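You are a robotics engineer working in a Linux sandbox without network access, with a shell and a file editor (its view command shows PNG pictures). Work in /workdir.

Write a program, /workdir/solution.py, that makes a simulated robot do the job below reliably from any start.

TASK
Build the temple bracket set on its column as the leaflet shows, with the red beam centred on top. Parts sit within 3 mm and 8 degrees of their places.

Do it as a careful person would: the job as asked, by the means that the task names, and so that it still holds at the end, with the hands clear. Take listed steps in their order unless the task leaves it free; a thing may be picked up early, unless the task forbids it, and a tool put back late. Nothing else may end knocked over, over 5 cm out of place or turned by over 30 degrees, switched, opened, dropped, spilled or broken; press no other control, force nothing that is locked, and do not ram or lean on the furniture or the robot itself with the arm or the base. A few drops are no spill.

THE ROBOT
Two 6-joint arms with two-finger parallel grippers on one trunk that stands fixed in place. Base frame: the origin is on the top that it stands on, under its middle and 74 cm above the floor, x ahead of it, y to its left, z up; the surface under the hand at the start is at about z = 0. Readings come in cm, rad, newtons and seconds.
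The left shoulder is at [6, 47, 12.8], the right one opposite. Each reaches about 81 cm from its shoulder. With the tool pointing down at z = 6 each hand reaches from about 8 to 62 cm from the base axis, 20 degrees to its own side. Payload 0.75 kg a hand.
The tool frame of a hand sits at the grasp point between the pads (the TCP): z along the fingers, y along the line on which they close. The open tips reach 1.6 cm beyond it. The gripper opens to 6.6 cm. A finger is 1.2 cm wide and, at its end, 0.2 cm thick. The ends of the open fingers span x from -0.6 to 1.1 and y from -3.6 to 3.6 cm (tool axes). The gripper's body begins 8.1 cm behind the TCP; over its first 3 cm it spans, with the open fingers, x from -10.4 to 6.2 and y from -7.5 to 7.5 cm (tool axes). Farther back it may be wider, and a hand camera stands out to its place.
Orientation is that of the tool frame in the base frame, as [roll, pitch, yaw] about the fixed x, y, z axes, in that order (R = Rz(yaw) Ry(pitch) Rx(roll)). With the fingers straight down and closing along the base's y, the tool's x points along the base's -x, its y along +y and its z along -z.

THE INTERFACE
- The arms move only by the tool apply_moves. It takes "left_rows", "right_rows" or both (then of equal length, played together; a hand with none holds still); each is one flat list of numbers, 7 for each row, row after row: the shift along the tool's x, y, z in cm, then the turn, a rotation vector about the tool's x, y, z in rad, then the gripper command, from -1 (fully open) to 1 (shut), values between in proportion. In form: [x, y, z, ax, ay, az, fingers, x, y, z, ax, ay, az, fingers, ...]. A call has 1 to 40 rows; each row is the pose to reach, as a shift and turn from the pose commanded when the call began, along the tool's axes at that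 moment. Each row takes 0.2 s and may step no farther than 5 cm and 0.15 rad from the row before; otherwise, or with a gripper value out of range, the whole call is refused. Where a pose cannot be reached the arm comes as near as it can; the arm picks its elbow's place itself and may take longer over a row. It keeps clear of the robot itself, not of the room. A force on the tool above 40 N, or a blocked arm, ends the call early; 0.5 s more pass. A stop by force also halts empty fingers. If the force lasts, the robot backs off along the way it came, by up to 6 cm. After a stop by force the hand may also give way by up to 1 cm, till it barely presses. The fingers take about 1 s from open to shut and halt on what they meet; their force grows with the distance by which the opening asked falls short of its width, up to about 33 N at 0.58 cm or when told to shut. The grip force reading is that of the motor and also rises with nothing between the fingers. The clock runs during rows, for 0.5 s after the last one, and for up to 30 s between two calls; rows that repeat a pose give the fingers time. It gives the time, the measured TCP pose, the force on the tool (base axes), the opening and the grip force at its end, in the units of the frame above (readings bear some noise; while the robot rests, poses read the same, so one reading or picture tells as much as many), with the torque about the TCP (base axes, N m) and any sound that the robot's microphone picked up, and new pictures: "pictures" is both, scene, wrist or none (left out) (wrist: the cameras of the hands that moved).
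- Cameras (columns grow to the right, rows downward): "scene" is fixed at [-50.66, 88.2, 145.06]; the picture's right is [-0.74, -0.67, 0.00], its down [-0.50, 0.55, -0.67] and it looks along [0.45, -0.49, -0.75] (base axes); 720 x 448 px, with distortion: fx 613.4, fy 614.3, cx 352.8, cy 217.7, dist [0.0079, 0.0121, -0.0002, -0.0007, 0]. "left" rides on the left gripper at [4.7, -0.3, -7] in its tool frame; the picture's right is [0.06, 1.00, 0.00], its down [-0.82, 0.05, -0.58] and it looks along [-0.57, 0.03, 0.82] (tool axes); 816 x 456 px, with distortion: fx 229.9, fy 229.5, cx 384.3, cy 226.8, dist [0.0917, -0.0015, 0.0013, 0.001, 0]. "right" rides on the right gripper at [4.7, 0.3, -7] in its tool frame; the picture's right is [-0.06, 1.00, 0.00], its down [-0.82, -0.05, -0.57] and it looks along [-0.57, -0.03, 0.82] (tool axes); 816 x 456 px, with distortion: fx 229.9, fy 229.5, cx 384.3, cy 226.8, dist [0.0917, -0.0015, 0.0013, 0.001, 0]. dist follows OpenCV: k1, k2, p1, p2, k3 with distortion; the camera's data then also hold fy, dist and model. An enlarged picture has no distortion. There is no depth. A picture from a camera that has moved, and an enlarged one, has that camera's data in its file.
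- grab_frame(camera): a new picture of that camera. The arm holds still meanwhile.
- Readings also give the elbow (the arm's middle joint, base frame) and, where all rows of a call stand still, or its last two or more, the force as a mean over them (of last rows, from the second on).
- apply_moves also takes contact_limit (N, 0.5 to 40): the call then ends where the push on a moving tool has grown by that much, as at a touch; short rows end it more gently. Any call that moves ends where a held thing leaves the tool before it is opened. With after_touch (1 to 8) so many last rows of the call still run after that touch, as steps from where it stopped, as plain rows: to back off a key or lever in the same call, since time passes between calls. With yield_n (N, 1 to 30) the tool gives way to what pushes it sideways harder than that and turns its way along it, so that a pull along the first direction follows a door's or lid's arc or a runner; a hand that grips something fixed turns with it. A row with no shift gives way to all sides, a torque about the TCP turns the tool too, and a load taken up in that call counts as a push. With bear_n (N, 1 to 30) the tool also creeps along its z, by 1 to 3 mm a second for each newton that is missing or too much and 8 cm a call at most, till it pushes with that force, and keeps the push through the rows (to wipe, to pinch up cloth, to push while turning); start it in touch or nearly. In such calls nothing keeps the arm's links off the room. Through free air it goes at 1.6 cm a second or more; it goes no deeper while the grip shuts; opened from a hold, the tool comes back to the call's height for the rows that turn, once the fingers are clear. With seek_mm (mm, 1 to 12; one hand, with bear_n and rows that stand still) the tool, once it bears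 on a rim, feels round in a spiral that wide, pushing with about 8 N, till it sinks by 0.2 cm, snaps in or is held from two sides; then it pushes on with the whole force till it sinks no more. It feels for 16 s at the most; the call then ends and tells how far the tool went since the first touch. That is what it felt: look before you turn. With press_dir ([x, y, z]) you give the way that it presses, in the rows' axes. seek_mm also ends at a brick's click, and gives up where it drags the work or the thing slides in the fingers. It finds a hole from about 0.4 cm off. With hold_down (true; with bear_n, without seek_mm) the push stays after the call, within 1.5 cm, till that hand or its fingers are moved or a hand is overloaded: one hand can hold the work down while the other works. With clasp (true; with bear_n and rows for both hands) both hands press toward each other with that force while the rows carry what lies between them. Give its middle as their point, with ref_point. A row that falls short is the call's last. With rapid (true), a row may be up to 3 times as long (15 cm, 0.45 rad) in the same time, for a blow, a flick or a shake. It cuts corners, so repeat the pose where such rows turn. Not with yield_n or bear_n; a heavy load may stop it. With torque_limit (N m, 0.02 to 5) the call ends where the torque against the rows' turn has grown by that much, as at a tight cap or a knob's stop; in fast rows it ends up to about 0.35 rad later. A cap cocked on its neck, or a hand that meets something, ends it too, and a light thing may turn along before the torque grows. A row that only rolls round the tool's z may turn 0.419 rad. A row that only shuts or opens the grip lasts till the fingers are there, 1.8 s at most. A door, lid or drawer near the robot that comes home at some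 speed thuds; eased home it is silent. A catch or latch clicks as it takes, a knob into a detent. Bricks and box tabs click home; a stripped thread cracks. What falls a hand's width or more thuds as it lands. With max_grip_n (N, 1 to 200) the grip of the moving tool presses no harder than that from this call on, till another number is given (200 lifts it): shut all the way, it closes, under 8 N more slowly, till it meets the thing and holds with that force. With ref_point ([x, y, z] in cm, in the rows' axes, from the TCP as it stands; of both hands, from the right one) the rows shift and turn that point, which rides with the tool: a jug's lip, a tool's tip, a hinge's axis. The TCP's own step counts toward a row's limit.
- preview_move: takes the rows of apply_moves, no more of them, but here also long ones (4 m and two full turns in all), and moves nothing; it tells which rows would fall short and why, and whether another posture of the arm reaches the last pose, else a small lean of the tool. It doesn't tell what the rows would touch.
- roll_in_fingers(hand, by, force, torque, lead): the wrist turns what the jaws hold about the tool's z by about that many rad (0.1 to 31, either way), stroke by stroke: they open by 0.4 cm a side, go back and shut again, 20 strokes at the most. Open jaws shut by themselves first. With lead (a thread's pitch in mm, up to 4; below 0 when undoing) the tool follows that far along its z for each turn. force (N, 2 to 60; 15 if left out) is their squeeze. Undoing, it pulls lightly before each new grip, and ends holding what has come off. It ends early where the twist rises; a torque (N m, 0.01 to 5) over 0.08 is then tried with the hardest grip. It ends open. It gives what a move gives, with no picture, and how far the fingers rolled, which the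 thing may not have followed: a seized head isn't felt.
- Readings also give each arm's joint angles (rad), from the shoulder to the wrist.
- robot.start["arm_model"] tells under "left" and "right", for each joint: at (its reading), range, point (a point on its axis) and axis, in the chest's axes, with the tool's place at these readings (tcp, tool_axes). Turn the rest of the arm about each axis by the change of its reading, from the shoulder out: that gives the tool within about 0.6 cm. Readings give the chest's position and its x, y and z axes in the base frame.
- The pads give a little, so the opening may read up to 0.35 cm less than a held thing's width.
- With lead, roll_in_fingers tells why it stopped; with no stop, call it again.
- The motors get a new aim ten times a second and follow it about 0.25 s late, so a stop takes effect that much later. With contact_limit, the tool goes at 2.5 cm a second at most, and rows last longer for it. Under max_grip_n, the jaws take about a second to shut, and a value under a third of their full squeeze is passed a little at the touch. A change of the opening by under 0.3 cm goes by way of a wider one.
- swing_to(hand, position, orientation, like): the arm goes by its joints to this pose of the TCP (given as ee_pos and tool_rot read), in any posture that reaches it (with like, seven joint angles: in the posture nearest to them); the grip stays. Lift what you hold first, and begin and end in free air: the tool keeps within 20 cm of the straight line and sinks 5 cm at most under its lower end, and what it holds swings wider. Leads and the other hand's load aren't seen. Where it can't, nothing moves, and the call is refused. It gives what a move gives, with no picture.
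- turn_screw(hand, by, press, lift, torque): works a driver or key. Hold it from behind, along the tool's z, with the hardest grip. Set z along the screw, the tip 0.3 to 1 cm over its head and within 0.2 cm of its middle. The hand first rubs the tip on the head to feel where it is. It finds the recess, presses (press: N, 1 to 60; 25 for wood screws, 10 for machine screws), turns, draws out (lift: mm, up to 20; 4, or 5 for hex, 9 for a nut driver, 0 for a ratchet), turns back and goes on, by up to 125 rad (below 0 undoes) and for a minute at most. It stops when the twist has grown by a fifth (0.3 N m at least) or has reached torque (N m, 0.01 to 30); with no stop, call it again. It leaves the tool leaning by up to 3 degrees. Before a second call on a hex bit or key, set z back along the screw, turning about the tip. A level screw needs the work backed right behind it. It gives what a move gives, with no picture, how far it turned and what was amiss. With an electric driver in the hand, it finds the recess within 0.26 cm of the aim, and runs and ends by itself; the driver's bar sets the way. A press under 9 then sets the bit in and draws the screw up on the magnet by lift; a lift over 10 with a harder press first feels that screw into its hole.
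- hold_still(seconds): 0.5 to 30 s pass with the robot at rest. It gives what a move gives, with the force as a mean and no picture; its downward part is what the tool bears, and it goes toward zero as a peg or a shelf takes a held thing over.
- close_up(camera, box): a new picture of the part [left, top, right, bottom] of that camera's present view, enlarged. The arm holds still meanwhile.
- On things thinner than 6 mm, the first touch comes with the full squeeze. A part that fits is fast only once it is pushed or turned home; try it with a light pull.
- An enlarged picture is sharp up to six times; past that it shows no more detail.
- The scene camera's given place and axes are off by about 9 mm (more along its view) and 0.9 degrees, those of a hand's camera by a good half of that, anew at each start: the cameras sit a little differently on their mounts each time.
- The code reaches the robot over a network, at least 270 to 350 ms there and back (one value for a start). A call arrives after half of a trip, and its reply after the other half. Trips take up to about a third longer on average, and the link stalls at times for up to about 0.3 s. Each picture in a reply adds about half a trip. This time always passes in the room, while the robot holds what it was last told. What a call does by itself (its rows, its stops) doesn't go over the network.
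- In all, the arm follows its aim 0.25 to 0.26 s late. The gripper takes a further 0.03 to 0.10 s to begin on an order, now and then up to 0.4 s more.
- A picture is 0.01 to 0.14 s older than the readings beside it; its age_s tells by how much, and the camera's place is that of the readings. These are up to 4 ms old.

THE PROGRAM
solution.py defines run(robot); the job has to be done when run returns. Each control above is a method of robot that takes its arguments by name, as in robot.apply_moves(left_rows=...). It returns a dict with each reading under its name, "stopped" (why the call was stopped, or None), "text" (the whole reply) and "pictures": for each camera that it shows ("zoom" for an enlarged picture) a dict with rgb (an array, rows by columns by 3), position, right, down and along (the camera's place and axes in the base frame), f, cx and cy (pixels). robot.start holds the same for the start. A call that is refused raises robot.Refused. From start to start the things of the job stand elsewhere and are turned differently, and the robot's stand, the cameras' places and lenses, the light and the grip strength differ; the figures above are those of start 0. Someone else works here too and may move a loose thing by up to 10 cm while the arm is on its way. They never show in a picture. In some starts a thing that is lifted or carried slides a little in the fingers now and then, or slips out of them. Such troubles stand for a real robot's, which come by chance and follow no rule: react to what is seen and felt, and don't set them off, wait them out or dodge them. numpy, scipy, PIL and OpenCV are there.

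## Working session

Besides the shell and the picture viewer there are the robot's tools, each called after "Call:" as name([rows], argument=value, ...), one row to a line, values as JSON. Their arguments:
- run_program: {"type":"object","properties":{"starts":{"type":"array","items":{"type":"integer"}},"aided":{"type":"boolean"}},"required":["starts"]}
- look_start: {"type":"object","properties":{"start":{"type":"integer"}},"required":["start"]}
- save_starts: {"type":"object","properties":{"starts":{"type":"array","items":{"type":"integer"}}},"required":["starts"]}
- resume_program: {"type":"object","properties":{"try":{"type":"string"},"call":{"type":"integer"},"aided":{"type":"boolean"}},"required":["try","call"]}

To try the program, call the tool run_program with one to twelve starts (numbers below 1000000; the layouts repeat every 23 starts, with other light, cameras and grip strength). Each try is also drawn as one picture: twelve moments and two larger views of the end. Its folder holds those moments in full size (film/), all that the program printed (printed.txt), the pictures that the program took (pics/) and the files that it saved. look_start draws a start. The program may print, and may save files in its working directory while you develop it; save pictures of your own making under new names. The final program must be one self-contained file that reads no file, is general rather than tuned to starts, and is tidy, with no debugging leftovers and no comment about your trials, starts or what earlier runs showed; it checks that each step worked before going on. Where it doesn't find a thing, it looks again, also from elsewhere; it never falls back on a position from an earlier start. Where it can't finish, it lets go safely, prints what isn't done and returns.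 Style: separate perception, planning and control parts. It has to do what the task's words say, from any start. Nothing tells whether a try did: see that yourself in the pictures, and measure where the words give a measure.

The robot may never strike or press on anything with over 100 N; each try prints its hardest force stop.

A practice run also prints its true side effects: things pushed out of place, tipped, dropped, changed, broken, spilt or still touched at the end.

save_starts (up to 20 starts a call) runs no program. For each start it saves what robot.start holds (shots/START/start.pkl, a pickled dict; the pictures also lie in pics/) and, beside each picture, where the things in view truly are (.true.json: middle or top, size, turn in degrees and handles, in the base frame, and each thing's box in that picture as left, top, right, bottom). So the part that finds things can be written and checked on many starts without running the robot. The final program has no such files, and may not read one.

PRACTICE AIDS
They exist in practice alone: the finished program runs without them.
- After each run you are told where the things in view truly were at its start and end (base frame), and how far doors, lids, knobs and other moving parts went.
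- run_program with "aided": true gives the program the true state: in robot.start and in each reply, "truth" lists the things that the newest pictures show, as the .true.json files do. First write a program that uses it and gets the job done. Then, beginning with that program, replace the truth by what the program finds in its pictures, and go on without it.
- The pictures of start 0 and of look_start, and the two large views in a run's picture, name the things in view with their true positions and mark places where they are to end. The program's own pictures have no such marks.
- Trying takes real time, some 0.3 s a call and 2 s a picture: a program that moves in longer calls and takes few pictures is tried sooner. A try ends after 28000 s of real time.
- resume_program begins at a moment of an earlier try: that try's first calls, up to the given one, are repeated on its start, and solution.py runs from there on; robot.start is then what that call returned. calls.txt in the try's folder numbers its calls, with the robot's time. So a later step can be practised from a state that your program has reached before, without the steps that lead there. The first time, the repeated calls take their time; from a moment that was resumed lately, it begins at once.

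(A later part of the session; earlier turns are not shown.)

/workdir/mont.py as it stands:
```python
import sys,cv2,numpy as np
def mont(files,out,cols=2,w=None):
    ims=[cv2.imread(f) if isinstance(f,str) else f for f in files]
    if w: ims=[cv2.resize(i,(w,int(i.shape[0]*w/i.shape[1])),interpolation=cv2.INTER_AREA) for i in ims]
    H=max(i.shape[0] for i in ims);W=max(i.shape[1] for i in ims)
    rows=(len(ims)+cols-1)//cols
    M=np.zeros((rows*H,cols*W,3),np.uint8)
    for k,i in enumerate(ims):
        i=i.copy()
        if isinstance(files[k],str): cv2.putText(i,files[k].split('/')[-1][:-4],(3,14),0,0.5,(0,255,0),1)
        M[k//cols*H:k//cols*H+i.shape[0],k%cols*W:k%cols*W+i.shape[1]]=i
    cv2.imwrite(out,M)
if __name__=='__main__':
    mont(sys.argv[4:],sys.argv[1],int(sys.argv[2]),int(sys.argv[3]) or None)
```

```bash
cd /workdir && ls && cat mk.sh && cat devlayer.py && cat dev.py && wc -l src/*
```

```text
all_truth.txt
an1.py
an2.py
colstat.py
dev.py
devlayer.py
dimfit.py
dimfit2.py
dimfit3.py
exp
log.txt
mk.sh
mont.py
o1.txt
o2.txt
pics
plot_layouts.py
rooms.pkl
runs
shots
show.py
solution.py
src
start0
t_find.py
t_find2.py
t_plan.py
t_room.py
v
walls.py
#!/bin/bash
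cd /workdir; cat src/*.py > solution.py; if [ "$1" != final ]; then cat devlayer.py $1 >> solution.py; fi; python3 -c "import solution" && wc -l solution.py


# ---------------- dev layer (never in the final program) ----------------
import pickle, time, traceback, io, os
_L=open('log.txt','w');_S={'t':0,'n':0,'fits':[],'calls':0,'pics':[],'B':None}
def _log(*a): _L.write('%6.1f c%d '%(_S['t'],_S['calls'])+' '.join(map(str,a))+'\n');_L.flush()
def _v(v): return '['+' '.join('%.2f'%x for x in v[:3])+'|'+' '.join('%.1f'%np.degrees(x) for x in v[3:])+']'
def _nm(b): return ''.join(w[0] for w in b.kind.name.split()) if hasattr(b,'kind') else 'x'
_SH={id(o):(n,) for n,o in list(globals().items()) if isinstance(o,(Shape,Kind))}
_SH.update({id(k.shape):('KINDS',i) for i,k in enumerate(KINDS)});_SH.update({id(v):('FINGERS',k) for k,v in FINGERS.items()})
class _P(pickle.Pickler):
    def persistent_id(s,o):
        if id(o) in _SH: return _SH[id(o)]
        if isinstance(o,np.ndarray) and o.size>100000: return ('rgb',)
        if isinstance(o,_Robot): return ('robot',)
def _dump(o):
    b=io.BytesIO();_P(b).dump(o);return b.getvalue()
class _Robot:
    def __init__(s,r): s.r=r;s.start=r.start;s.Refused=r.Refused
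    def __getattr__(s,n):
        def f(**k):
            r=getattr(s.r,n)(**k);_S['calls']+=1;_S['t']=r.get('t',_S['t'])
            if r.get('stopped') or 'ound' in r['text']: _log('REPLY',r.get('stopped'),[l for l in r['text'].split('\n') if 'ound' in l])
            if r.get('truth'): _S['truth']=r['truth']
            return r
        return f
def _wrap(owner,name,after=None,before=None):
    f=owner[name] if isinstance(owner,dict) else getattr(owner,name)
    def g(*a,**k):
        if before: before(*a,**k)
        r=f(*a,**k)
        if after: after(r,*a,**k)
        return r
    owner.__setitem__(name,g) if isinstance(owner,dict) else setattr(owner,name,g)
def _pic(r,robot,name,*a): r.number=_S['n'];r.name=name;_S['n']+=1
_wrap(globals(),'enlarged',_pic)
def _bf0(*a,**k): _S['pre']=_dump((a,k));_S['t0']=time.process_time()
def _bf1(r,*a,**k):
    _log(' fit%d'%len(_S['fits']),'p',*[p.number for p in a[0]],' '.join('%s %d:%.2f'%(_nm(b),m.samples,m.border) for b,m in r.items() if m.samples or b is a[1][-1]),'%.1fs'%(time.process_time()-_S['t0']))
    _S['fits'].append((_S['pre'],_dump((a,k))))
_wrap(globals(),'best_fit',_bf1,_bf0)
def _fp(r,*a,**k):
    _log(' find%d'%len(_S['pics']),'p',a[0].number,'; '.join('%s %.2f (%.1f %.1f %.0f t%.0f)'%(_nm(p),s,*p.pose[:2,3],np.degrees(yaw_of(p.pose)),np.degrees(tilt_of(p.pose))) for p,s in r));_S['pics'].append(_dump((a,k,r)))
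_wrap(globals(),'find_parts',_fp)
def _ss(r,s,arm,part,*a,**k):
    st=STEPS[min(len(s.built),len(STEPS)-1)];seat=seat_of(st,s.built)
    o=min((offset_from(part.pose,f) for f in alike_poses(part.kind,seat)),key=lambda o:abs(o[5]))
    _log('   off',_v(o),'err',_v(arm.error),*(('slip',_v(difference(part.local,part.expected))) if arm.held else ()))
_wrap(Bench,'sight_structure',_ss)
_wrap(Bench,'sight',lambda r,s,arm,part:_log('   sight',r,'tool',_v(offset_from(arm.tool.pose,part.pose@_S['move'].tool)),'err',_v(arm.error)))
_wrap(Bench,'measure_room',lambda r,s:_log('room',[b.pose[:2,3].round(1).tolist() for b in s.room[:3]],len(s.room)))
def _tk(s,m):
    _S['move']=m;g=m.grasp.tool
    _log('TAKE',m.arm.side,_nm(m.part),m.part.pose[:3,3].round(1),'cost %.1f lean %.0f roll %.0f at'%(m.cost,np.degrees(np.arcsin(g[2,0])),np.degrees(length(difference(m.tool,g)[3:]))),carry(g,PAD).round(1),'spot',None if m.spot is None else m.spot[:2,3])
_wrap(Builder,'take',lambda r,s,m:_log('  opening',m.arm.opening),_tk)
_wrap(Builder,'insert',None,lambda s,arm,step,*a:_log('INSERT',STEPS.index(step),arm.side))
_wrap(Builder,'set_down',None,lambda s,arm,*a:_log('SETDOWN',arm.side))
_wrap(Builder,'inspect',lambda r,s,arm,step:_log('INSPECT',STEPS.index(step),r))
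_wrap(Builder,'advance',None,lambda s,*a:_S.setdefault('states',{}).__setitem__(_S['calls'],_dump(s)))
_wrap(Setback,'__init__',None,lambda s,*a:_log('SETBACK',*a))
_run=run
def run(robot):
    try: _run(_Robot(robot))
    except Exception: _log(traceback.format_exc());print(traceback.format_exc()[-900:])
    finally:
        _log('END cpu %.0f'%time.process_time());pickle.dump({k:_S.get(k) for k in('fits','pics','states')},open('dev.pkl','wb'))
"""dev helpers: loads the production sources"""
import glob,json,pickle,time,sys,os
for _f in sorted(glob.glob('/workdir/src/*.py')): exec(compile(open(_f).read(),_f,'exec'))
from mont import mont
from plot_layouts import load
np.set_printoptions(precision=2,suppress=True,linewidth=170)
NAMES={'stone-footed column':COLUMN,'large bearing block':LARGE_BLOCK,'small bearing block':SMALL_BLOCK,'short reddish arm':SHORT_REDDISH,'short black arm':SHORT_BLACK,'long reddish arm':LONG_REDDISH,'long black arm':LONG_BLACK,'eave beam':BEAM}
def true_parts(s): return [Part(NAMES[t['name']],upright(*t['centre'][:2],0,np.radians(t['yaw']))) for t in load(s%23) if t['name'] in NAMES]
def campose(p): return pose(p['position'],Rotation.from_matrix(np.array([p['right'],p['down'],p['along']]).T).as_matrix())
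def loaddata(f):
    d=json.load(open(f[:-3]+'json'));d['rgb']=cv2.imread(f)[...,::-1];return d
def loadpic(f):
    d=loaddata(f);return Picture(d,Body(None,campose(d)))
def draw(pic,bodies,covers=(),k=1,spacing=4,gamma=.75):
    im=np.ascontiguousarray((255*(pic.rgb[...,::-1]/255.)**gamma).astype(np.uint8))
    im=cv2.resize(im,None,fx=k,fy=k,interpolation=cv2.INTER_CUBIC)
    if bodies:
        o=Outline(pic,bodies,spacing,covers);off,w=o.candidates(5);ok=(w*(abs(off)<1.5)).max(1)>.15
        for p,c,g in zip((o.pixels+.5)*k-.5,o.contrast,ok): cv2.circle(im,(int(p[0]*16),int(p[1]*16)),13,((0,255,0) if c else (255,160,0)) if g else ((255,0,255) if c else (200,0,0)),-1,cv2.LINE_AA,4)
    return im
import io
class _U(pickle.Unpickler):
    def persistent_load(s,p):
        if p[0] in('rgb','robot'): return None
        o=globals()[p[0]]
        return o if len(p)==1 else (o[p[1]].shape if p[0]=='KINDS' else o[p[1]])
    def find_class(s,m,n): return globals()[n] if n in globals() and not m.startswith(('numpy','scipy','builtins')) else super().find_class(m,n)
class Run:
    def __init__(s,name):
        s.dir=glob.glob(f'/workdir/runs/{name}')[0];s.D=pickle.load(open(s.dir+'/dev.pkl','rb'))
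        s.files=sorted(glob.glob(s.dir+'/pics/*zoom.png'),key=lambda f:int(os.path.basename(f).split('_')[0]))
    def fill(s,p): p.rgb=cv2.imread(s.files[p.number])[...,::-1].astype(np.float32);return p
    def fit(s,i,post=1):
        a,k=_U(io.BytesIO(s.D['fits'][i][post])).load();[s.fill(p) for p in a[0]];return a,k
    def find(s,i):
        a,k,r=_U(io.BytesIO(s.D['pics'][i])).load();s.fill(a[0]);return a,k,r
    def state(s,c): return _U(io.BytesIO(s.D['states'][c])).load()
  181 src/a_head.py
  141 src/b_kit.py
  256 src/c_fit.py
  173 src/d_find.py
   52 src/e_room.py
   49 src/f_kin.py
  283 src/g_plan.py
  185 src/h_arm.py
  173 src/i_watch.py
  283 src/j_build.py
 1776 total
```

```bash
cd /workdir && cat src/a_head.py src/b_kit.py
```

```text
"""Builds the temple bracket set on its column.

Lengths are in cm, angles in rad, poses are 4 x 4 matrices in the base frame.
The file has four parts: geometry, perception, planning and control.
"""
import itertools
from dataclasses import dataclass

import cv2
import numpy as np
from scipy.linalg import block_diag
from scipy.ndimage import gaussian_filter1d, maximum_filter1d, median_filter, uniform_filter1d
from scipy.spatial import ConvexHull
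from scipy.spatial.transform import Rotation

# ======================================================================
# Geometry
# ======================================================================

UP = np.array([0.0, 0.0, 1.0])
RANDOM = np.random.default_rng(0)


def rot(vector):
    return cv2.Rodrigues(np.asarray(vector, float))[0]


def rotvec(matrix):
    return Rotation.from_matrix(matrix).as_rotvec()


def rot_x(angle):
    return rot([angle, 0, 0])


def rot_y(angle):
    return rot([0, angle, 0])


def rot_z(angle):
    return rot([0, 0, angle])


def pose(position=(0, 0, 0), rotation=None):
    result = np.eye(4)
    result[:3, 3] = position
    if rotation is not None:
        result[:3, :3] = rotation
    return result


def upright(x, y, z, yaw):
    return pose((x, y, z), rot_z(yaw))


def inverse(frame):
    return pose(-frame[:3, :3].T @ frame[:3, 3], frame[:3, :3].T)


def carry(frame, points):
    """Points given in a frame, expressed in the frame's parent."""
    return np.asarray(points, float) @ frame[:3, :3].T + frame[:3, 3]


def shifted(frame, shift):
    return pose(frame[:3, 3] + shift, frame[:3, :3])


def moved(frame, step):
    """The frame after a shift and a turn about its origin, both in base axes."""
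    return pose(frame[:3, 3] + step[:3], rot(step[3:]) @ frame[:3, :3])


def difference(frame, origin):
    """The step for which moved(origin, step) is the frame."""
    return np.r_[frame[:3, 3] - origin[:3, 3], rotvec(frame[:3, :3] @ origin[:3, :3].T)]


def offset_from(frame, origin):
    """Shift and turn of a frame from another, in the axes of the other."""
    return difference(inverse(origin) @ frame, np.eye(4))


def yaw_of(frame):
    return np.arctan2(frame[1, 0], frame[0, 0])


def tilt_of(frame):
    return np.arccos(np.clip(frame[2, 2], -1, 1))


def wrap(angle, period=2 * np.pi):
    return (angle + period / 2) % period - period / 2


def length(vector):
    return np.linalg.norm(vector, axis=-1)


def skew(v):
    return np.array([[0, -v[2], v[1]], [v[2], 0, -v[0]], [-v[1], v[0], 0]])


def ramp(value, low, high):
    """0 at low, 1 at high, linear between them."""
    return np.clip((value - low) / (high - low), 0, 1)


ANYTHING, WOOD, REDDISH, RED, BLACK, GOLD, STONE, UNSURE = range(8)


class Solid:
    """A convex piece of one material."""

    def __init__(self, corners, material=UNSURE):
        self.corners = np.array(corners, float)
        self.material = material
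        self.centre = (self.corners.min(0) + self.corners.max(0)) / 2
        self.radius = length(self.corners - self.centre).max()
        hull = ConvexHull(self.corners)
        self.planes = np.unique(hull.equations.round(6) + 0.0, axis=0)
        normals = hull.equations[:, :3]
        self.edges = np.array([
            [*self.corners[np.delete(hull.simplices[face], k)], normals[face], normals[other]]
            for (face, k), other in np.ndenumerate(hull.neighbors)
            if other > face and normals[face] @ normals[other] < 0.9995])


class Shape:
    """A rigid union of solids. An edge holds its two ends and its two faces' normals."""

    def __init__(self, solids):
        self.solids = solids
        self.edges = np.concatenate([solid.edges for solid in solids])
        self.corners = np.concatenate([solid.corners for solid in solids])
        self.low, self.high = self.corners.min(0), self.corners.max(0)

    def distance(self, points, limit):
        """Distance of points from the surface, below zero inside, cut off at the limit."""
        bound = length(np.maximum(np.maximum(self.low - points, points - self.high), 0))
        result = np.minimum(bound, limit)
        near = bound < limit
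        if near.any():
            gap = np.min([(points[near] @ solid.planes[:, :3].T + solid.planes[:, 3]).max(1)
                          for solid in self.solids], axis=0)
            result[near] = np.minimum(np.where(gap > 0, np.maximum(gap, bound[near]), gap), limit)
        return result


class Body:
    """A frame that may have a shape, and that rides on its parent."""

    def __init__(self, shape=None, local=np.eye(4), parent=None):
        self.shape, self.local, self.parent = shape, local, parent
        self.expected = None  # the local pose that fits are drawn to, if not the last one

    @property
    def pose(self):
        return self.parent.pose @ self.local if self.parent else self.local

    def rides_on(self, other):
        return self is other or (self.parent is not None and self.parent.rides_on(other))

    def attach(self, parent):
        self.local = inverse(parent.pose) @ self.pose if parent else self.pose
        self.parent, self.expected = parent, None


def cuboid(xs, ys, zs):
    return list(itertools.product(xs, ys, zs))


def square_taper(levels, x=0.0):
    return [point for half, z in levels for point in cuboid((x - half, x + half), (-half, half), [z])]


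def round_taper(levels):
    angles = np.arange(36) * np.pi / 18
    return [(r * np.cos(angle), r * np.sin(angle), z) for r, z in levels for angle in angles]


# ======================================================================
# The kit. A part's origin is the middle of its underside, and its x axis
# runs along its length or its channel.
# ======================================================================

COLUMN_TOP = 7.8
LARGE_FLOOR = 2.0
SMALL_FLOOR = 1.3
ARM_HEIGHT = 2.55
INNER_PEG = 5.28
OUTER_PEG = 9.05
FOOT = np.array([7.0, 5.2, 1.8])


def column_shape():
    return Shape([
        Solid(cuboid((-FOOT[0], FOOT[0]), (-FOOT[1], FOOT[1]), (0, FOOT[2])), STONE),
        Solid(round_taper([(2.95, FOOT[2]), (3.2, 2.4), (3.0, 2.75)]), RED),
        Solid(round_taper([(2.42, 2.7), (2.42, 7.0), (2.11, COLUMN_TOP)]), RED),
        Solid(square_taper([(0.8, COLUMN_TOP), (0.8, 8.71), (0.68, 9.0)]), WOOD)])


def large_block_shape():
    ears = [Solid(cuboid((i * 0.96, i * 2.85), (j * 0.96, j * 2.85), (LARGE_FLOOR, 3.5)), WOOD)
            for i in (-1, 1) for j in (-1, 1)]
    levels = [(2.1, 0), (2.5, 0.63), (2.85, 1.37), (2.85, LARGE_FLOOR)]
    return Shape([Solid(square_taper(levels), WOOD)] + ears)


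def small_block_shape():
    ears = [Solid(cuboid((-1.55, 1.55), (j * 0.96, j * 1.55), (SMALL_FLOOR, 2.3)), WOOD)
            for j in (-1, 1)]
    levels = [(1.16, 0), (1.55, 0.76), (1.55, SMALL_FLOOR)]
    return Shape([Solid(square_taper(levels), WOOD)] + ears)


def arm_shape(half_length, material, pegs):
    """Reddish arms are notched from above, black ones from below."""
    def rim(x, z, chamfer):
        narrow = 0.9 - abs(chamfer)
        return cuboid([x], (-narrow, narrow), [z]) + cuboid([x], (-0.9, 0.9), [z + chamfer])

    notch, chamfer = 0.95, 0.125
    underside = [(notch, 0)] + [(half_length - back, z) for back, z in
                                [(3, 0), (1.8, 0.1), (0.9, 0.41), (0.25, 0.92), (0, 1.6)]]
    solids = [Solid(sum((rim(i * x, z, chamfer) + rim(i * x, ARM_HEIGHT, -chamfer)
                         for x, z in underside), []), material) for i in (-1, 1)]
    outer = (0, chamfer) if material == REDDISH else (ARM_HEIGHT, -chamfer)
    bridge = sum((rim(x, *outer) + rim(x, ARM_HEIGHT / 2, 0) for x in (-notch, notch)), [])
    peg = [(0.395, ARM_HEIGHT), (0.395, ARM_HEIGHT + 0.48), (0.29, 3.25)]
    return Shape(solids + [Solid(bridge, material)] + [Solid(square_taper(peg, x), WOOD) for x in pegs])


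def beam_shape():
    profile = [(0.77, 0), (0.895, 0.12), (0.895, 1.75), (0.64, 2.22), (0.28, 2.41)]
    return Shape([
        Solid([point for y, z in profile for point in cuboid(span, (-y, y), [z])], material)
        for span, material in [((-11.33, 11.33), RED), ((-12, -11.33), GOLD), ((11.33, 12), GOLD)]])


@dataclass(eq=False)
class Kind:
    name: str
    shape: Shape
    material: int
    period: float = np.pi  # the turn after which it looks the same


COLUMN = Kind("column", column_shape(), RED)
LARGE_BLOCK = Kind("large block", large_block_shape(), WOOD, np.pi / 2)
SMALL_BLOCK = Kind("small block", small_block_shape(), WOOD)
SHORT_REDDISH = Kind("short reddish arm", arm_shape(6.8, REDDISH, (-INNER_PEG, INNER_PEG)), REDDISH)
SHORT_BLACK = Kind("short black arm", arm_shape(6.8, BLACK, (-INNER_PEG, INNER_PEG)), BLACK)
LONG_REDDISH = Kind("long reddish arm", arm_shape(10.6, REDDISH, (-OUTER_PEG, OUTER_PEG)), REDDISH)
LONG_BLACK = Kind("long black arm", arm_shape(10.0, BLACK, (0,)), BLACK)
BEAM = Kind("red beam", beam_shape(), RED)
KINDS = [COLUMN, BEAM, LONG_REDDISH, LONG_BLACK, LARGE_BLOCK, SHORT_REDDISH, SHORT_BLACK, SMALL_BLOCK]


class Part(Body):
    def __init__(self, kind, local, parent=None):
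        super().__init__(kind.shape, local, parent)
        self.kind = kind


@dataclass(eq=False)
class Step:
    """One part of the leaflet. Steps refer to each other by their numbers; the column is 0."""
    kind: Kind
    place: np.ndarray  # in the column's frame
    base: int  # the step whose part it moves with
    entry: float  # height over its place at which it begins to engage
    across: tuple = ()  # steps whose channels or notches must take it
    along: tuple = ()  # steps between which it must be centred lengthwise


def leaflet_steps():
    short = COLUMN_TOP + LARGE_FLOOR
    lower = short + ARM_HEIGHT
    long = lower + SMALL_FLOOR
    upper = long + ARM_HEIGHT
    cross = np.pi / 2
    return [
        Step(COLUMN, np.eye(4), 0, 0),
        Step(LARGE_BLOCK, upright(0, 0, COLUMN_TOP, 0), 0, 1.2),
        Step(SHORT_REDDISH, upright(0, 0, short, 0), 1, 1.5),
        Step(SHORT_BLACK, upright(0, 0, short, cross), 1, 1.5, across=(1, 2), along=(2,)),
        Step(SMALL_BLOCK, upright(0, INNER_PEG, lower, cross), 3, 0.7),
        Step(SMALL_BLOCK, upright(0, -INNER_PEG, lower, cross), 3, 0.7),
        Step(SMALL_BLOCK, upright(INNER_PEG, 0, lower, 0), 2, 0.7),
        Step(SMALL_BLOCK, upright(-INNER_PEG, 0, lower, 0), 2, 0.7),
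        Step(LONG_REDDISH, upright(0, 0, long, 0), 1, 1.0, across=(6, 7), along=(4, 5)),
        Step(LONG_BLACK, upright(0, 0, long, cross), 1, 1.3, across=(4, 5, 8, 8, 8), along=(8,)),
        Step(SMALL_BLOCK, upright(0, 0, upper, 0), 9, 0.7),
        Step(SMALL_BLOCK, upright(OUTER_PEG, 0, upper, 0), 8, 0.7),
        Step(SMALL_BLOCK, upright(-OUTER_PEG, 0, upper, 0), 8, 0.7),
        Step(BEAM, upright(0, 0, upper + SMALL_FLOOR, 0), 8, 1.0, across=(10, 11, 12), along=(0, 10))]


STEPS = leaflet_steps()


def finger_shape(side):
    """A finger as the hand's camera sees it, from its pad. Only its end is known exactly."""
    def section(z, back, front, inner, outer):
        return [(back, side * inner, z), (back, side * outer, z),
                (front, side * inner, z), (front, side * outer, z)]

    middle = section(-1, -1.155, 1.22, 0.25, 1.34)
    return Shape([
        Solid(section(1.5, -0.25, 0.75, 0, 0.16) + middle, BLACK),
        Solid(section(-1, -1.25, 1.3, 0.15, 1.45) + section(-6.5, -3.5, 2.7, 0.6, 4.2))])


FINGERS = {side: finger_shape(side) for side in (-1, 1)}

# The hand behind the fingers: rail, wrist, camera bracket and camera.
HAND_BOXES = [((-2, 2), (-7.6, 7.6), (-10.3, -7.3)), ((-3.6, 3), (-3, 3), (-22, -10.3)),
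              ((-11.2, -3.6), (-2.2, 2.2), (-14.4, -10.4)), ((2, 6.3), (-1, 1), (-9.4, -7.2))]
```

```bash
cd /workdir && cat src/c_fit.py
```

```text
# ======================================================================
# Perception: fitting shapes to the edges in a picture
# ======================================================================

# Each material's log(red / green) and log(green / blue), less those of grey things.
TINT = np.array([(0, 0), (0.13, 0.3), (0.45, 0.2), (0.85, 0.12), (-0.02, -0.05), (0.2, 0.7), (0, 0), (0, 0)])
BLOOM = 0.3  # pixels by which a material may seem to spread over its neighbours

# A fit's rounds: first and last window (in likely errors), least window (in pixels),
# thinning of the samples, and the weight of one sample.
ROUNDS = [(1, 0.1, 1.5, 2, 0.15), (0.2, 0.02, 1, 1.5, 0.3), (0.04, 0.005, 0.7, 1, 0.5)]


def tint_of(rgb):
    return -np.diff(np.log(np.maximum(rgb, 0) + 10), axis=-1)


class Picture:
    """A picture without distortion, and the camera that took it."""

    def __init__(self, data, camera):
        self.rgb = np.asarray(data["rgb"], np.float32)
        self.size = np.array(self.rgb.shape[1::-1])
        self.focal = data["f"]
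        self.centre = np.array([data["cx"], data["cy"]])
        self.camera = camera

    def project(self, points):
        local = carry(inverse(self.camera.pose), points)
        return local[..., :2] / np.maximum(local[..., 2:], 0.01) * self.focal + self.centre

    def rays(self, pixels):
        flat = (pixels - self.centre) / self.focal
        return np.c_[flat, np.ones(len(flat))] @ self.camera.pose[:3, :3].T

    def holds(self, pixels, border=0):
        return ((pixels >= border) & (pixels <= self.size - 1 - border)).all(-1)


def read_pixels(image, pixels):
    return cv2.remap(image, pixels.astype(np.float32), None, cv2.INTER_LINEAR,
                     borderMode=cv2.BORDER_REPLICATE)


def cast(bodies, eye, rays):
    """Depth, normal and material of what each ray meets first."""
    depth = np.full(len(rays), 1e4)
    normal = np.zeros_like(rays)
    material = np.full(len(rays), ANYTHING)
    unit = rays / length(rays)[:, None]
    for body in bodies:
        frame = body.pose
        origin = carry(inverse(frame), eye)
        for solid in body.shape.solids:
            toward = frame[:3, :3] @ (solid.centre - origin)
            close = np.flatnonzero(toward @ toward - (unit @ toward) ** 2 < solid.radius ** 2)
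            if not close.size:
                continue
            normals = solid.planes[:, :3] @ frame[:3, :3].T
            slope = rays[close] @ normals.T + 1e-12
            crossing = -(solid.planes[:, :3] @ origin + solid.planes[:, 3]) / slope
            entries = np.where(slope < 0, crossing, -np.inf)
            entry = entries.max(1)
            hit = (entry > 0) & (entry < np.where(slope > 0, crossing, np.inf).min(1)) & (entry < depth[close])
            depth[close[hit]] = entry[hit]
            normal[close[hit]] = normals[entries[hit].argmax(1)]
            material[close[hit]] = solid.material
    return depth, normal, material


def edge_points(body, picture, spacing):
    """Points along a body's contours and sharp front edges, and the edges' directions."""
    frame = body.pose
    start, end, first, second = body.shape.edges.transpose(1, 0, 2)
    eye = carry(inverse(frame), picture.camera.pose[:3, 3])
    facing = ((eye - start) * first).sum(1) > 0, ((eye - start) * second).sum(1) > 0
    drawn = (facing[0] != facing[1]) | (facing[0] & ((first * second).sum(1) < 0.6))
    angle = np.arctan2(length(np.cross(start - eye, end - eye)), ((start - eye) * (end - eye)).sum(1))
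    counts = np.diff(np.cumsum(drawn * angle * picture.focal / spacing).astype(int), prepend=0)
    edge = np.repeat(np.arange(len(counts)), counts)
    share = (np.arange(len(edge)) - (np.cumsum(counts) - counts)[edge] + 0.5) / counts[edge]
    run = (end - start)[edge]
    return carry(frame, start[edge] + share[:, None] * run), run @ frame[:3, :3].T


class Outline:
    """Samples of the edges that the bodies should show in a picture."""

    def __init__(self, picture, bodies, spacing, covers=()):
        self.picture, self.bodies = picture, bodies
        found = [edge_points(body, picture, spacing) for body in bodies]
        owner = np.repeat(np.arange(len(bodies)), [len(points) for points, _ in found])
        points, runs = map(np.concatenate, zip(*found))
        inside = picture.holds(picture.project(points), 5)
        owner, points, runs = owner[inside], points[inside], runs[inside]
        pixels = picture.project(points)
        along = picture.project(points + 1e-3 * runs) - pixels
        across = along @ [[0, 1], [-1, 0]] / (length(along)[:, None] + 1e-12)

        eye = picture.camera.pose[:3, 3]
        rays = picture.rays(np.concatenate([pixels - 2 * across, pixels + 2 * across, pixels]))
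        depth, normal, material = cast([*bodies, *covers], eye, rays)
        step = np.abs(((eye + rays * depth[:, None] - np.tile(points, (3, 1))) * normal).sum(1))
        depth, material, step = (values.reshape(3, -1) for values in (depth, material, step))
        normal = normal.reshape(3, -1, 3)
        visible = depth[2] > (points - eye) @ picture.camera.pose[:3, 2] - 0.03
        sides = np.where(material[:2] == STONE, ANYTHING, material[:2])
        fold = ((normal[0] * normal[1]).sum(1) < 0.8) | (step[:2].max(0) > 0.2)
        real = (sides[0] != sides[1]) | (fold & ~np.isin(sides[0], (ANYTHING, BLACK, GOLD)))
        keep = visible & real & (sides != UNSURE).all(0)
        self.owner, self.points = owner[keep], points[keep]
        self.pixels, self.across = pixels[keep], across[keep]
        self.sides = sides[:, keep]
        self.contrast = self.sides[0] != self.sides[1]

    def slopes(self, nodes):
        """How far each sample shifts across its edge as each node moves along and about its own axes."""
        camera = self.picture.camera
        local = carry(inverse(camera.pose), self.points)
        pull = np.c_[self.across, -(self.across * local[:, :2]).sum(1) / local[:, 2]]
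        pull = pull @ camera.pose[:3, :3].T * self.picture.focal / local[:, 2:]
        columns = [np.zeros((len(pull), 0))]
        for node in nodes:
            frame = node.pose
            sign = np.array([body.rides_on(node) for body in self.bodies], int) - camera.rides_on(node)
            twist = np.cross(self.points - frame[:3, 3], pull)
            columns.append(np.c_[pull @ frame[:3, :3], twist @ frame[:3, :3]] * sign[self.owner, None])
        return np.hstack(columns)

    def bloom_slopes(self):
        each = np.eye(len(TINT))
        return each[self.sides[0]] - each[self.sides[1]]

    def candidates(self, reach):
        """Offsets of the picture's edges near each sample, and how well each suits the materials."""
        if not len(self.pixels):
            return np.zeros((0, 6)), np.zeros((0, 6))
        steps = np.arange(-reach - 3, reach + 4)
        line = self.pixels[:, None] + steps[:, None] * self.across[:, None]
        along = (self.across @ [[0, 1], [-1, 0]])[:, None]
        profile = np.mean([read_pixels(self.picture.rgb, line + k * along) for k in range(-2, 3)], axis=0)
        change = length(gaussian_filter1d(profile, 0.9, axis=1, order=1))
        before, here, after = change[:, 2:-4], change[:, 3:-3], change[:, 4:-2]
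        peak = (here > before) & (here >= after) & (here > 0.5 * np.maximum(change[:, 1:-5], change[:, 5:-1]))
        offset = steps[3:-3] + np.clip(0.5 * (before - after) / np.minimum(before - 2 * here + after, -1e-6), -1, 1)

        smooth = gaussian_filter1d(profile, 0.8, axis=1)
        tint, light = tint_of(smooth), smooth.mean(-1) + 10
        faint = 1.5 + 0.025 * light[:, 3:-3]
        weight = peak * here ** 2 / (here ** 2 + faint ** 2) * self.picture.holds(line[:, 3:-3], 2)
        weight = weight * self.suitability(tint[:, 6:] - tint[:, :-6], np.log(light[:, 6:] / light[:, :-6]))
        best = np.argsort(-weight, axis=1)[:, :6]
        return np.take_along_axis(offset, best, 1), np.take_along_axis(weight, best, 1)

    def suitability(self, tint_step, light_step):
        wanted = (TINT[self.sides[1]] - TINT[self.sides[0]])[:, None]
        size = length(wanted) + 1e-6
        share = (tint_step * wanted).sum(-1) / size
        tinted = ramp(share / size, 0.1, 0.4) * ramp(share / (length(tint_step) + 1e-6), 0.6, 0.85)
        brighter = (self.sides[0] == BLACK).astype(int) - (self.sides[1] == BLACK)
        dark = 0.3 + 0.7 * ramp(light_step * brighter[:, None], 0.05, 0.35)
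        alike = 0.7 * ramp(length(tint_step), 0.45, 0.25)
        return np.where(size > 0.2, tinted, np.where(self.contrast[:, None], dark, alike))


@dataclass
class Match:
    """How well a body's outline lies on edges of the pictures."""
    samples: int  # on borders between materials
    border: float  # share of those that lie on a suitable edge
    folds: float  # strength of the edges under the samples within one material

    def holds(self, share=0.6, samples=12):
        return self.samples >= samples and self.border >= share


def agree(slopes, offsets, weights, stiffness, start, widths, trust):
    """The step that brings samples onto edges, looked for in ever narrower windows."""
    step = np.zeros(len(start))
    for width in widths:
        miss = offsets - (slopes @ step)[:, None]
        odds = weights * np.exp(-0.5 * (miss / width[:, None]) ** 2)
        odds *= (trust / width ** 2 / (odds.sum(1) + 0.15))[:, None]
        normal = slopes.T @ (slopes * odds.sum(1)[:, None]) + np.diag(stiffness)
        step = np.linalg.solve(normal, slopes.T @ (odds * offsets).sum(1) - stiffness * start)
    return step


def fit(pictures, bodies, freedom, covers=(), spacing=5.0, scatter=0.0):
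    """Moves nodes so that the bodies lie on the pictures' edges, and gives each body's Match.

    freedom maps each node that may move to its likely error along and about its own axes.
    With scatter, the search begins that many likely errors off, at random.
    """
    nodes = list(freedom)
    expected = [node.local if node.expected is None else node.expected for node in nodes]
    for node in nodes:
        node.local = node.local @ moved(np.eye(4), scatter * RANDOM.normal(size=6) * freedom[node])
    blooms = len(pictures) * len(TINT)
    sigma = np.concatenate([*freedom.values(), np.full(blooms, BLOOM)]) + 1e-5
    for wide, narrow, floor, thinning, trust in ROUNDS:
        outlines = [Outline(picture, bodies, spacing * thinning, covers) for picture in pictures]
        slopes = np.c_[np.concatenate([outline.slopes(nodes) for outline in outlines]),
                       block_diag(*(outline.bloom_slopes() for outline in outlines))]
        spread = np.minimum(length(slopes * sigma), 40)
        reach = int(min(2.5 * wide * spread.max(initial=0) + 5, 70))
        offsets, weights = map(np.concatenate, zip(*(outline.candidates(reach) for outline in outlines)))
        contrast = np.concatenate([outline.contrast for outline in outlines])
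        usable = weights * (contrast | (spread * wide < 4))[:, None]
        start = np.concatenate([*(offset_from(node.local, old) for node, old in zip(nodes, expected)),
                                np.zeros(blooms)])
        widths = np.hypot(floor, np.geomspace(wide, narrow, 10)[:, None] * spread)
        step = agree(slopes, offsets, usable, sigma ** -2, start, widths, trust)
        for node, own in zip(nodes, step[:-blooms].reshape(-1, 6)):
            node.local = node.local @ moved(np.eye(4), own)

    strength = (weights * (np.abs(offsets - (slopes @ step)[:, None]) < 1.5)).max(1)
    owner = np.concatenate([outline.owner for outline in outlines])
    matches = {}
    for index, body in enumerate(bodies):
        border, folds = strength[(owner == index) & contrast], strength[(owner == index) & ~contrast]
        matches[body] = Match(len(border), (border > 0.15).sum() / max(len(border), 1),
                              folds.sum() / (len(folds) + 2))
    return matches


def overall(matches):
    """The Match of several bodies together."""
    counts = np.array([match.samples for match in matches])
    shares = counts / max(counts.sum(), 1)
    return Match(counts.sum(), shares @ [match.border for match in matches],
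                 shares @ [match.folds for match in matches])


def best_fit(pictures, bodies, freedom, covers=(), tries=6, enough=0.88):
    """Fits from several beginnings, until one is good enough, and keeps the best."""
    beginning = {node: node.local for node in freedom}
    results = []
    for attempt in range(tries):
        restore(beginning)
        matches = fit(pictures, bodies, freedom, covers, scatter=1.2 * (attempt > 0))
        total = overall(matches.values())
        merit = total.border * total.samples / (total.samples + 5)
        results.append((merit + 0.2 * total.folds, matches, {node: node.local for node in freedom}))
        if merit >= enough:
            break
    _, matches, poses = max(results, key=lambda result: result[0])
    restore(poses)
    return matches


def restore(poses):
    for node, local in poses.items():
        node.local = local
```

```bash
cd /workdir && cat src/d_find.py src/e_room.py src/f_kin.py
```

```text
# ======================================================================
# Perception: finding parts on the table
# ======================================================================

CELL = 0.25


def colour_maps(picture):
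    """For each pixel, how much it looks like wood, reddish wood, red lacquer and something grey."""
    tint = tint_of(cv2.GaussianBlur(picture.rgb, (0, 0), 1))
    sparse = tint[::4, ::4].reshape(-1, 2)
    grey = sparse[(np.abs(sparse) < (0.25, 0.35)).all(1) & (picture.rgb[::4, ::4, 1].ravel() > 35)]
    if len(grey):
        tint = tint - np.median(grey, axis=0)
    strength, hue = length(tint), np.degrees(np.arctan2(tint[..., 1], tint[..., 0]))
    return {
        WOOD: ramp(strength, 0.11, 0.21) * ramp(hue, 38, 48) * ramp(hue, 110, 95),
        GOLD: ramp(strength, 0.15, 0.3) * ramp(hue, 38, 48) * ramp(hue, 110, 95),
        REDDISH: ramp(strength, 0.14, 0.28) * ramp(hue, 4, 14) * ramp(hue, 48, 38),
        RED: ramp(strength, 0.25, 0.45) * ramp(hue, -20, -10) * ramp(hue, 26, 16),
        ANYTHING: ramp(strength, 0.35, 0.2)}


class TopView:
    """A picture laid flat on a level plane, with the evidence for each material in each cell."""

    def __init__(self, picture, low, high, height=1.2, covers=()):
        self.low, self.height = np.asarray(low, float), height
        self.eye = picture.camera.pose[:3, 3]
        xs, ys = (np.arange(start, end, CELL) for start, end in zip(low, high))
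        self.points = np.stack(np.broadcast_arrays(xs[None], ys[:, None], height), -1)
        pixels = picture.project(self.points)
        self.seen = picture.holds(pixels, 1)
        if covers:
            depth = cast(covers, self.eye, self.points.reshape(-1, 3) - self.eye)[0]
            hidden = (depth < 1).reshape(self.seen.shape).astype(np.uint8)
            self.seen &= cv2.dilate(hidden, np.ones((3, 3))) == 0
        blur = max(0.3 * CELL * picture.focal / length(self.points.mean((0, 1)) - self.eye), 0.3)

        def flat(image):
            return read_pixels(cv2.GaussianBlur(image.astype(np.float32), (0, 0), blur), pixels)

        self.evidence = {material: flat(image) for material, image in colour_maps(picture).items()}
        grey = self.evidence[ANYTHING]
        light = np.log(picture.rgb.mean(-1) + 10)
        self.light = flat(light)
        disc = cv2.getStructuringElement(cv2.MORPH_ELLIPSE, (25, 25))
        plain = cv2.morphologyEx(self.light, cv2.MORPH_OPEN, np.ones((7, 7)))
        self.evidence[BLACK] = grey * ramp(cv2.morphologyEx(plain, cv2.MORPH_CLOSE, disc) - self.light, 0.08, 0.4)
        grain = flat(np.abs(cv2.GaussianBlur(light, (0, 0), 0.6) - cv2.GaussianBlur(light, (0, 0), 2)))
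        self.grain = cv2.medianBlur(grain, 5) * grey

    def template(self, shape, frame, material, place):
        """The cells that a material of the shape covers when it stands at the place."""
        half = int((length(shape.high[:2]) + shape.high[2] + 2) / CELL)
        image = np.zeros((2 * half + 1, 2 * half + 1), np.uint8)
        for solid in shape.solids:
            rays = carry(frame, solid.corners) + [*place, 0] - self.eye
            flat = self.eye[:2] + rays[:, :2] * (self.height - self.eye[2]) / np.minimum(rays[:, 2:], -1)
            corners = cv2.convexHull((((flat - place) / CELL + half) * 16).astype(np.int32))
            cv2.fillConvexPoly(image, corners, int(solid.material == material), shift=4)
        return image

    def scores(self, kind, frame, place, window):
        """How well the kind, turned as the frame is, explains the evidence around each cell of the window."""
        inside = self.template(kind.shape, frame, kind.material, place)
        ring = cv2.dilate(inside, np.ones((7, 7))) - inside
        kernel = (inside / (inside.sum() + 1) - 0.8 * ring / (ring.sum() + 1)).astype(np.float32)
        size = len(kernel)
        evidence = np.pad(np.where(self.seen, self.evidence[kind.material], 0.25).astype(np.float32), size // 2)
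        rows, columns = window
        return cv2.matchTemplate(evidence[rows.start:rows.stop + size - 1, columns.start:columns.stop + size - 1],
                                 kernel, cv2.TM_CCORR)

    def guesses(self, kind, rest, limit):
        """Poses, best first, at which a part of this kind may lie in the given resting pose."""
        best, yaws = np.zeros(self.seen.shape, np.float32), np.zeros(self.seen.shape)
        solid = cv2.blur(self.evidence[kind.material] * self.seen, (5, 5)) > 0.45
        tile = int(max(0.4 * length(self.points.mean((0, 1)) - self.eye), 8) / CELL)
        count = 1 if kind is COLUMN else int(kind.period * max(length(kind.shape.high[:2]), 3.9))
        for top, left in itertools.product(*(range(0, size, tile) for size in best.shape)):
            window = slice(top, min(top + tile, best.shape[0])), slice(left, min(left + tile, best.shape[1]))
            if not solid[window].any() and kind is not COLUMN:
                continue
            place = self.points[window].mean((0, 1))[:2]
            for yaw in np.arange(count) * kind.period / count:
                scores = self.scores(kind, upright(0, 0, 0, yaw) @ rest, place, window)
                yaws[window][scores > best[window]] = yaw
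                best[window] = np.maximum(best[window], scores)
        peaks = np.argwhere((best == cv2.dilate(best, np.ones((11, 11)))) & (best > 0.25))
        peaks = sorted(map(tuple, peaks), key=lambda cell: -best[cell])[:limit]
        return [(best[cell], upright(*self.points[cell][:2], 0, yaws[cell]) @ rest) for cell in peaks]


def foot_yaw(picture, column, covers):
    """The direction of the long side of the column's speckled foot, and how clearly it shows."""
    centre = column.pose[:2, 3]
    view = TopView(picture, centre - 12, centre + 12, FOOT[2] - 0.4, covers)
    usable = view.seen & (cv2.erode(view.evidence[ANYTHING], np.ones((5, 5))) > 0.5)
    offsets, grain = view.points[usable][:, :2] - centre, view.grain[usable]
    yaws, scores = np.radians(np.arange(0, 180, 2)), []
    for yaw in yaws:
        beyond = (np.abs(offsets @ rot_z(yaw)[:2, :2]) - FOOT[:2]).max(1)
        inside, around = grain[beyond < 0], grain[(beyond > 0) & (beyond < 3)]
        inside, around = inside.sum() / (len(inside) + 50), around.sum() / (len(around) + 1)
        scores.append((inside - around) / (inside + around + 1e-6))
    return yaws[np.argmax(scores)], max(scores)


def trim_share(picture, part, maps, covers):
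    """The share of a part's pegs, tenon or caps in view that show in their colour."""
    trims = [solid for solid in part.shape.solids if solid.material not in (part.kind.material, STONE)]
    if not trims:
        return 1.0
    eye = picture.camera.pose[:3, 3]
    spots = carry(part.pose, [solid.centre + (0.8 if solid.material == GOLD else 0.1) * UP for solid in trims])
    pixels = picture.project(spots)
    shown = picture.holds(pixels, 2) & (cast([part, *covers], eye, spots - eye)[2] == trims[0].material)
    if not shown.any():
        return 0.7
    image = cv2.dilate(maps[WOOD].astype(np.float32), np.ones((3, 3)))
    return ramp(read_pixels(image, pixels[shown][None]), 0.1, 0.6).mean()


SLIDE = np.array([0.4, 0.4, 0, 0, 0, 0.1])


def examine(picture, kind, frame, doubt, maps, covers):
    """Refines a guess. Gives the part and how sure it is; doubt is the camera's likely error."""
    options = []
    for turn in (0, np.pi / 2) if kind is SMALL_BLOCK else (0,):
        part = Part(kind, frame @ upright(0, 0, 0, turn))
        freedom = {part: SLIDE + doubt}
        weight = 1.0
        if kind is COLUMN:
            fit([picture], [part], {part: 2 * SLIDE + doubt}, covers, 3)
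            yaw, clearness = foot_yaw(picture, part, covers)
            part.local = upright(*part.local[:2, 3], 0, yaw)
            weight = ramp(clearness, 0, 0.15)
        match = fit([picture], [part], freedom, covers, 3)[part]
        sureness = weight * match.border * ramp(match.samples, 5, 20) * trim_share(picture, part, maps, covers)
        options.append((match.border + match.folds, sureness, part))
    return max(options, key=lambda option: option[0])[:0:-1]


def core_points(part):
    half = part.shape.high[0] - 1
    return carry(part.pose, [(x, 0, 1.28) for x in np.linspace(-half, half, int(2 * half) + 2)])


def overlap(first, second):
    return second.shape.distance(carry(inverse(second.pose), core_points(first)), 1).min() < 0.2


def find_parts(picture, kinds, low, high, doubt=0.0, covers=()):
    """The parts of the given kinds that stand in a stretch of the table, each with how sure it is."""
    view = TopView(picture, low, high, covers=covers)
    maps = colour_maps(picture)
    found = []
    for kind in kinds:
        for score, frame in view.guesses(kind, np.eye(4), 12 if kind is SMALL_BLOCK else 4):
            if any(sureness > 0.8 and overlap(Part(kind, frame), other) for other, sureness in found):
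                continue
            part, sureness = examine(picture, kind, frame, doubt, maps, covers)
            part.score = score
            found.append((part, sureness * ramp(score, 0, 0.35)))
    kept = []
    for part, sureness in sorted(found, key=lambda entry: -entry[1]):
        if sureness > 0.4 and not any(overlap(part, other) for other, _ in kept):
            kept.append((part, sureness))
    return kept


# ======================================================================
# Perception: the room
# ======================================================================

LEAFLET_WIDTH = 42


def block(xs, ys, zs):
    return Shape([Solid(cuboid(xs, ys, zs))])


def line_contrast(picture, axis, levels, span, slant):
    """For level lines across an axis at several slants: the step in colour over each, all along it."""
    slants = np.radians(np.arange(-slant, slant + 0.1, 0.5))
    along = np.arange(*span, 1.0)
    image = np.log(cv2.GaussianBlur(picture.rgb, (0, 0), 0.8) + 10)
    steps = []
    for slant in slants:
        level = levels[:, None] + np.tan(slant) * (along - along.mean())
        points = np.stack(np.broadcast_arrays(*(level, along)[::1 - 2 * axis], 0.0), -1)
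        beyond, before = (picture.project(points + shift * np.eye(3)[axis]) for shift in (0.5, -0.5))
        steps.append((read_pixels(image, beyond) - read_pixels(image, before)) * picture.holds(beyond)[..., None])
    return slants, along, np.array(steps)


def find_wall(picture, axis, nearest, farthest, span):
    """The first wall between two levels of an axis. If none shows, it is taken to be at the nearest."""
    outward = np.sign(farthest - nearest)
    levels = np.arange(nearest, farthest, outward * CELL)
    slants, along, steps = line_contrast(picture, axis, levels, span, 2.5)
    scores = np.quantile(length(median_filter(steps, (1, 1, 11, 1))), 0.4, axis=-1)
    best = scores.max(0)
    clear = (best == maximum_filter1d(best, 13)) & (best > max(0.6 * best.max(), 0.06))
    first = np.argmax(clear)
    slant = slants[scores[:, first].argmax()] * clear.any()
    foot = (levels[first], along.mean())[::1 - 2 * axis]
    facing = np.arctan2(outward * axis, outward * (1 - axis)) + (2 * axis - 1) * slant
    return Body(block((0, 30), (-150, 150), (-1, 150)), upright(*foot, 0, facing))


def find_leaflet(picture):
    """The leaflet's stand, from the bright edge at its foot."""
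    levels = np.arange(44, 66, CELL)
    slants, along, steps = line_contrast(picture, 0, levels, (-70, 40), 7)
    scores = uniform_filter1d(np.clip(steps.min(-1), 0, 0.7), LEAFLET_WIDTH, mode="constant")
    slant, level, middle = np.unravel_index(scores.argmax(), scores.shape)
    x = levels[level] + np.tan(slants[slant]) * (along[middle] - along.mean())
    half = LEAFLET_WIDTH / 2 + 1
    stand = [(back, y, z) for back, z in [(0, 0), (16, 26.5), (19.5, 0)] for y in (-half, half)]
    return Body(Shape([Solid(stand)]), upright(x, along[middle] - 0.5, 0, -slants[slant]))


# ======================================================================
# Planning: kinematics
# ======================================================================

SIDES = ("left", "right")
SHOULDER = {"left": np.array([6, 47, 12.8]), "right": np.array([6, -47, 12.8])}
UPPER_ARM, FOREARM, HAND, BEND = 30.585, 30.0, 19.97, 0.196
LOWEST = np.array([-3.0, -1.7, 0.1, -2.9, 0.15, -2.95])
HIGHEST = np.array([3.0, 1.17, 3.0, 2.9, 2.12, 2.95])
FULL_OPENING = 6.6
DOWN = np.diag([-1.0, 1.0, -1.0])


def links(side, joints):
    """Elbows, wrists and tool poses for rows of joint angles."""
    waist, shoulder, elbow = np.transpose(joints)[:3]
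    upper = Rotation.from_euler("ZY", np.c_[waist, shoulder + BEND])
    fore = Rotation.from_euler("ZY", np.c_[waist, shoulder + elbow])
    hand = (fore * Rotation.from_euler("ZYZ", np.asarray(joints)[:, 3:])).as_matrix()
    elbows = SHOULDER[side] + upper.apply(UPPER_ARM * UP)
    wrists = elbows + fore.apply(FOREARM * UP)
    tools = np.tile(np.eye(4), (len(hand), 1, 1))
    tools[:, :3, :3], tools[:, :3, 3] = hand, wrists + HAND * hand[:, :, 2]
    return elbows, wrists, tools


def tool_at(side, joints):
    return links(side, [joints])[2][0]


def stretch(side, tool):
    """Distance from the shoulder to the wrist."""
    return length(tool[:3, 3] - HAND * tool[:3, 2] - SHOULDER[side])


def joints_for(side, tool):
    """Joint angles for a tool pose, elbow up. Out of reach, the arm points straight at it."""
    wrist = tool[:3, 3] - HAND * tool[:3, 2] - SHOULDER[side]
    span = np.clip(length(wrist), 1, UPPER_ARM + FOREARM - 1e-3)
    lift = np.arccos((UPPER_ARM ** 2 + span ** 2 - FOREARM ** 2) / (2 * UPPER_ARM * span))
    fold = np.arccos((UPPER_ARM ** 2 + FOREARM ** 2 - span ** 2) / (2 * UPPER_ARM * FOREARM))
    waist = np.arctan2(wrist[1], wrist[0])
    shoulder = np.arctan2(length(wrist[:2]), wrist[2]) - lift - BEND
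    elbow = np.pi - fold + BEND
    rest = (rot_z(waist) @ rot_y(shoulder + elbow)).T @ tool[:3, :3]
    return np.array([waist, shoulder, elbow, np.arctan2(rest[1, 2], rest[0, 2]),
                     np.arccos(np.clip(rest[2, 2], -1, 1)), np.arctan2(rest[2, 1], -rest[2, 0])])
```

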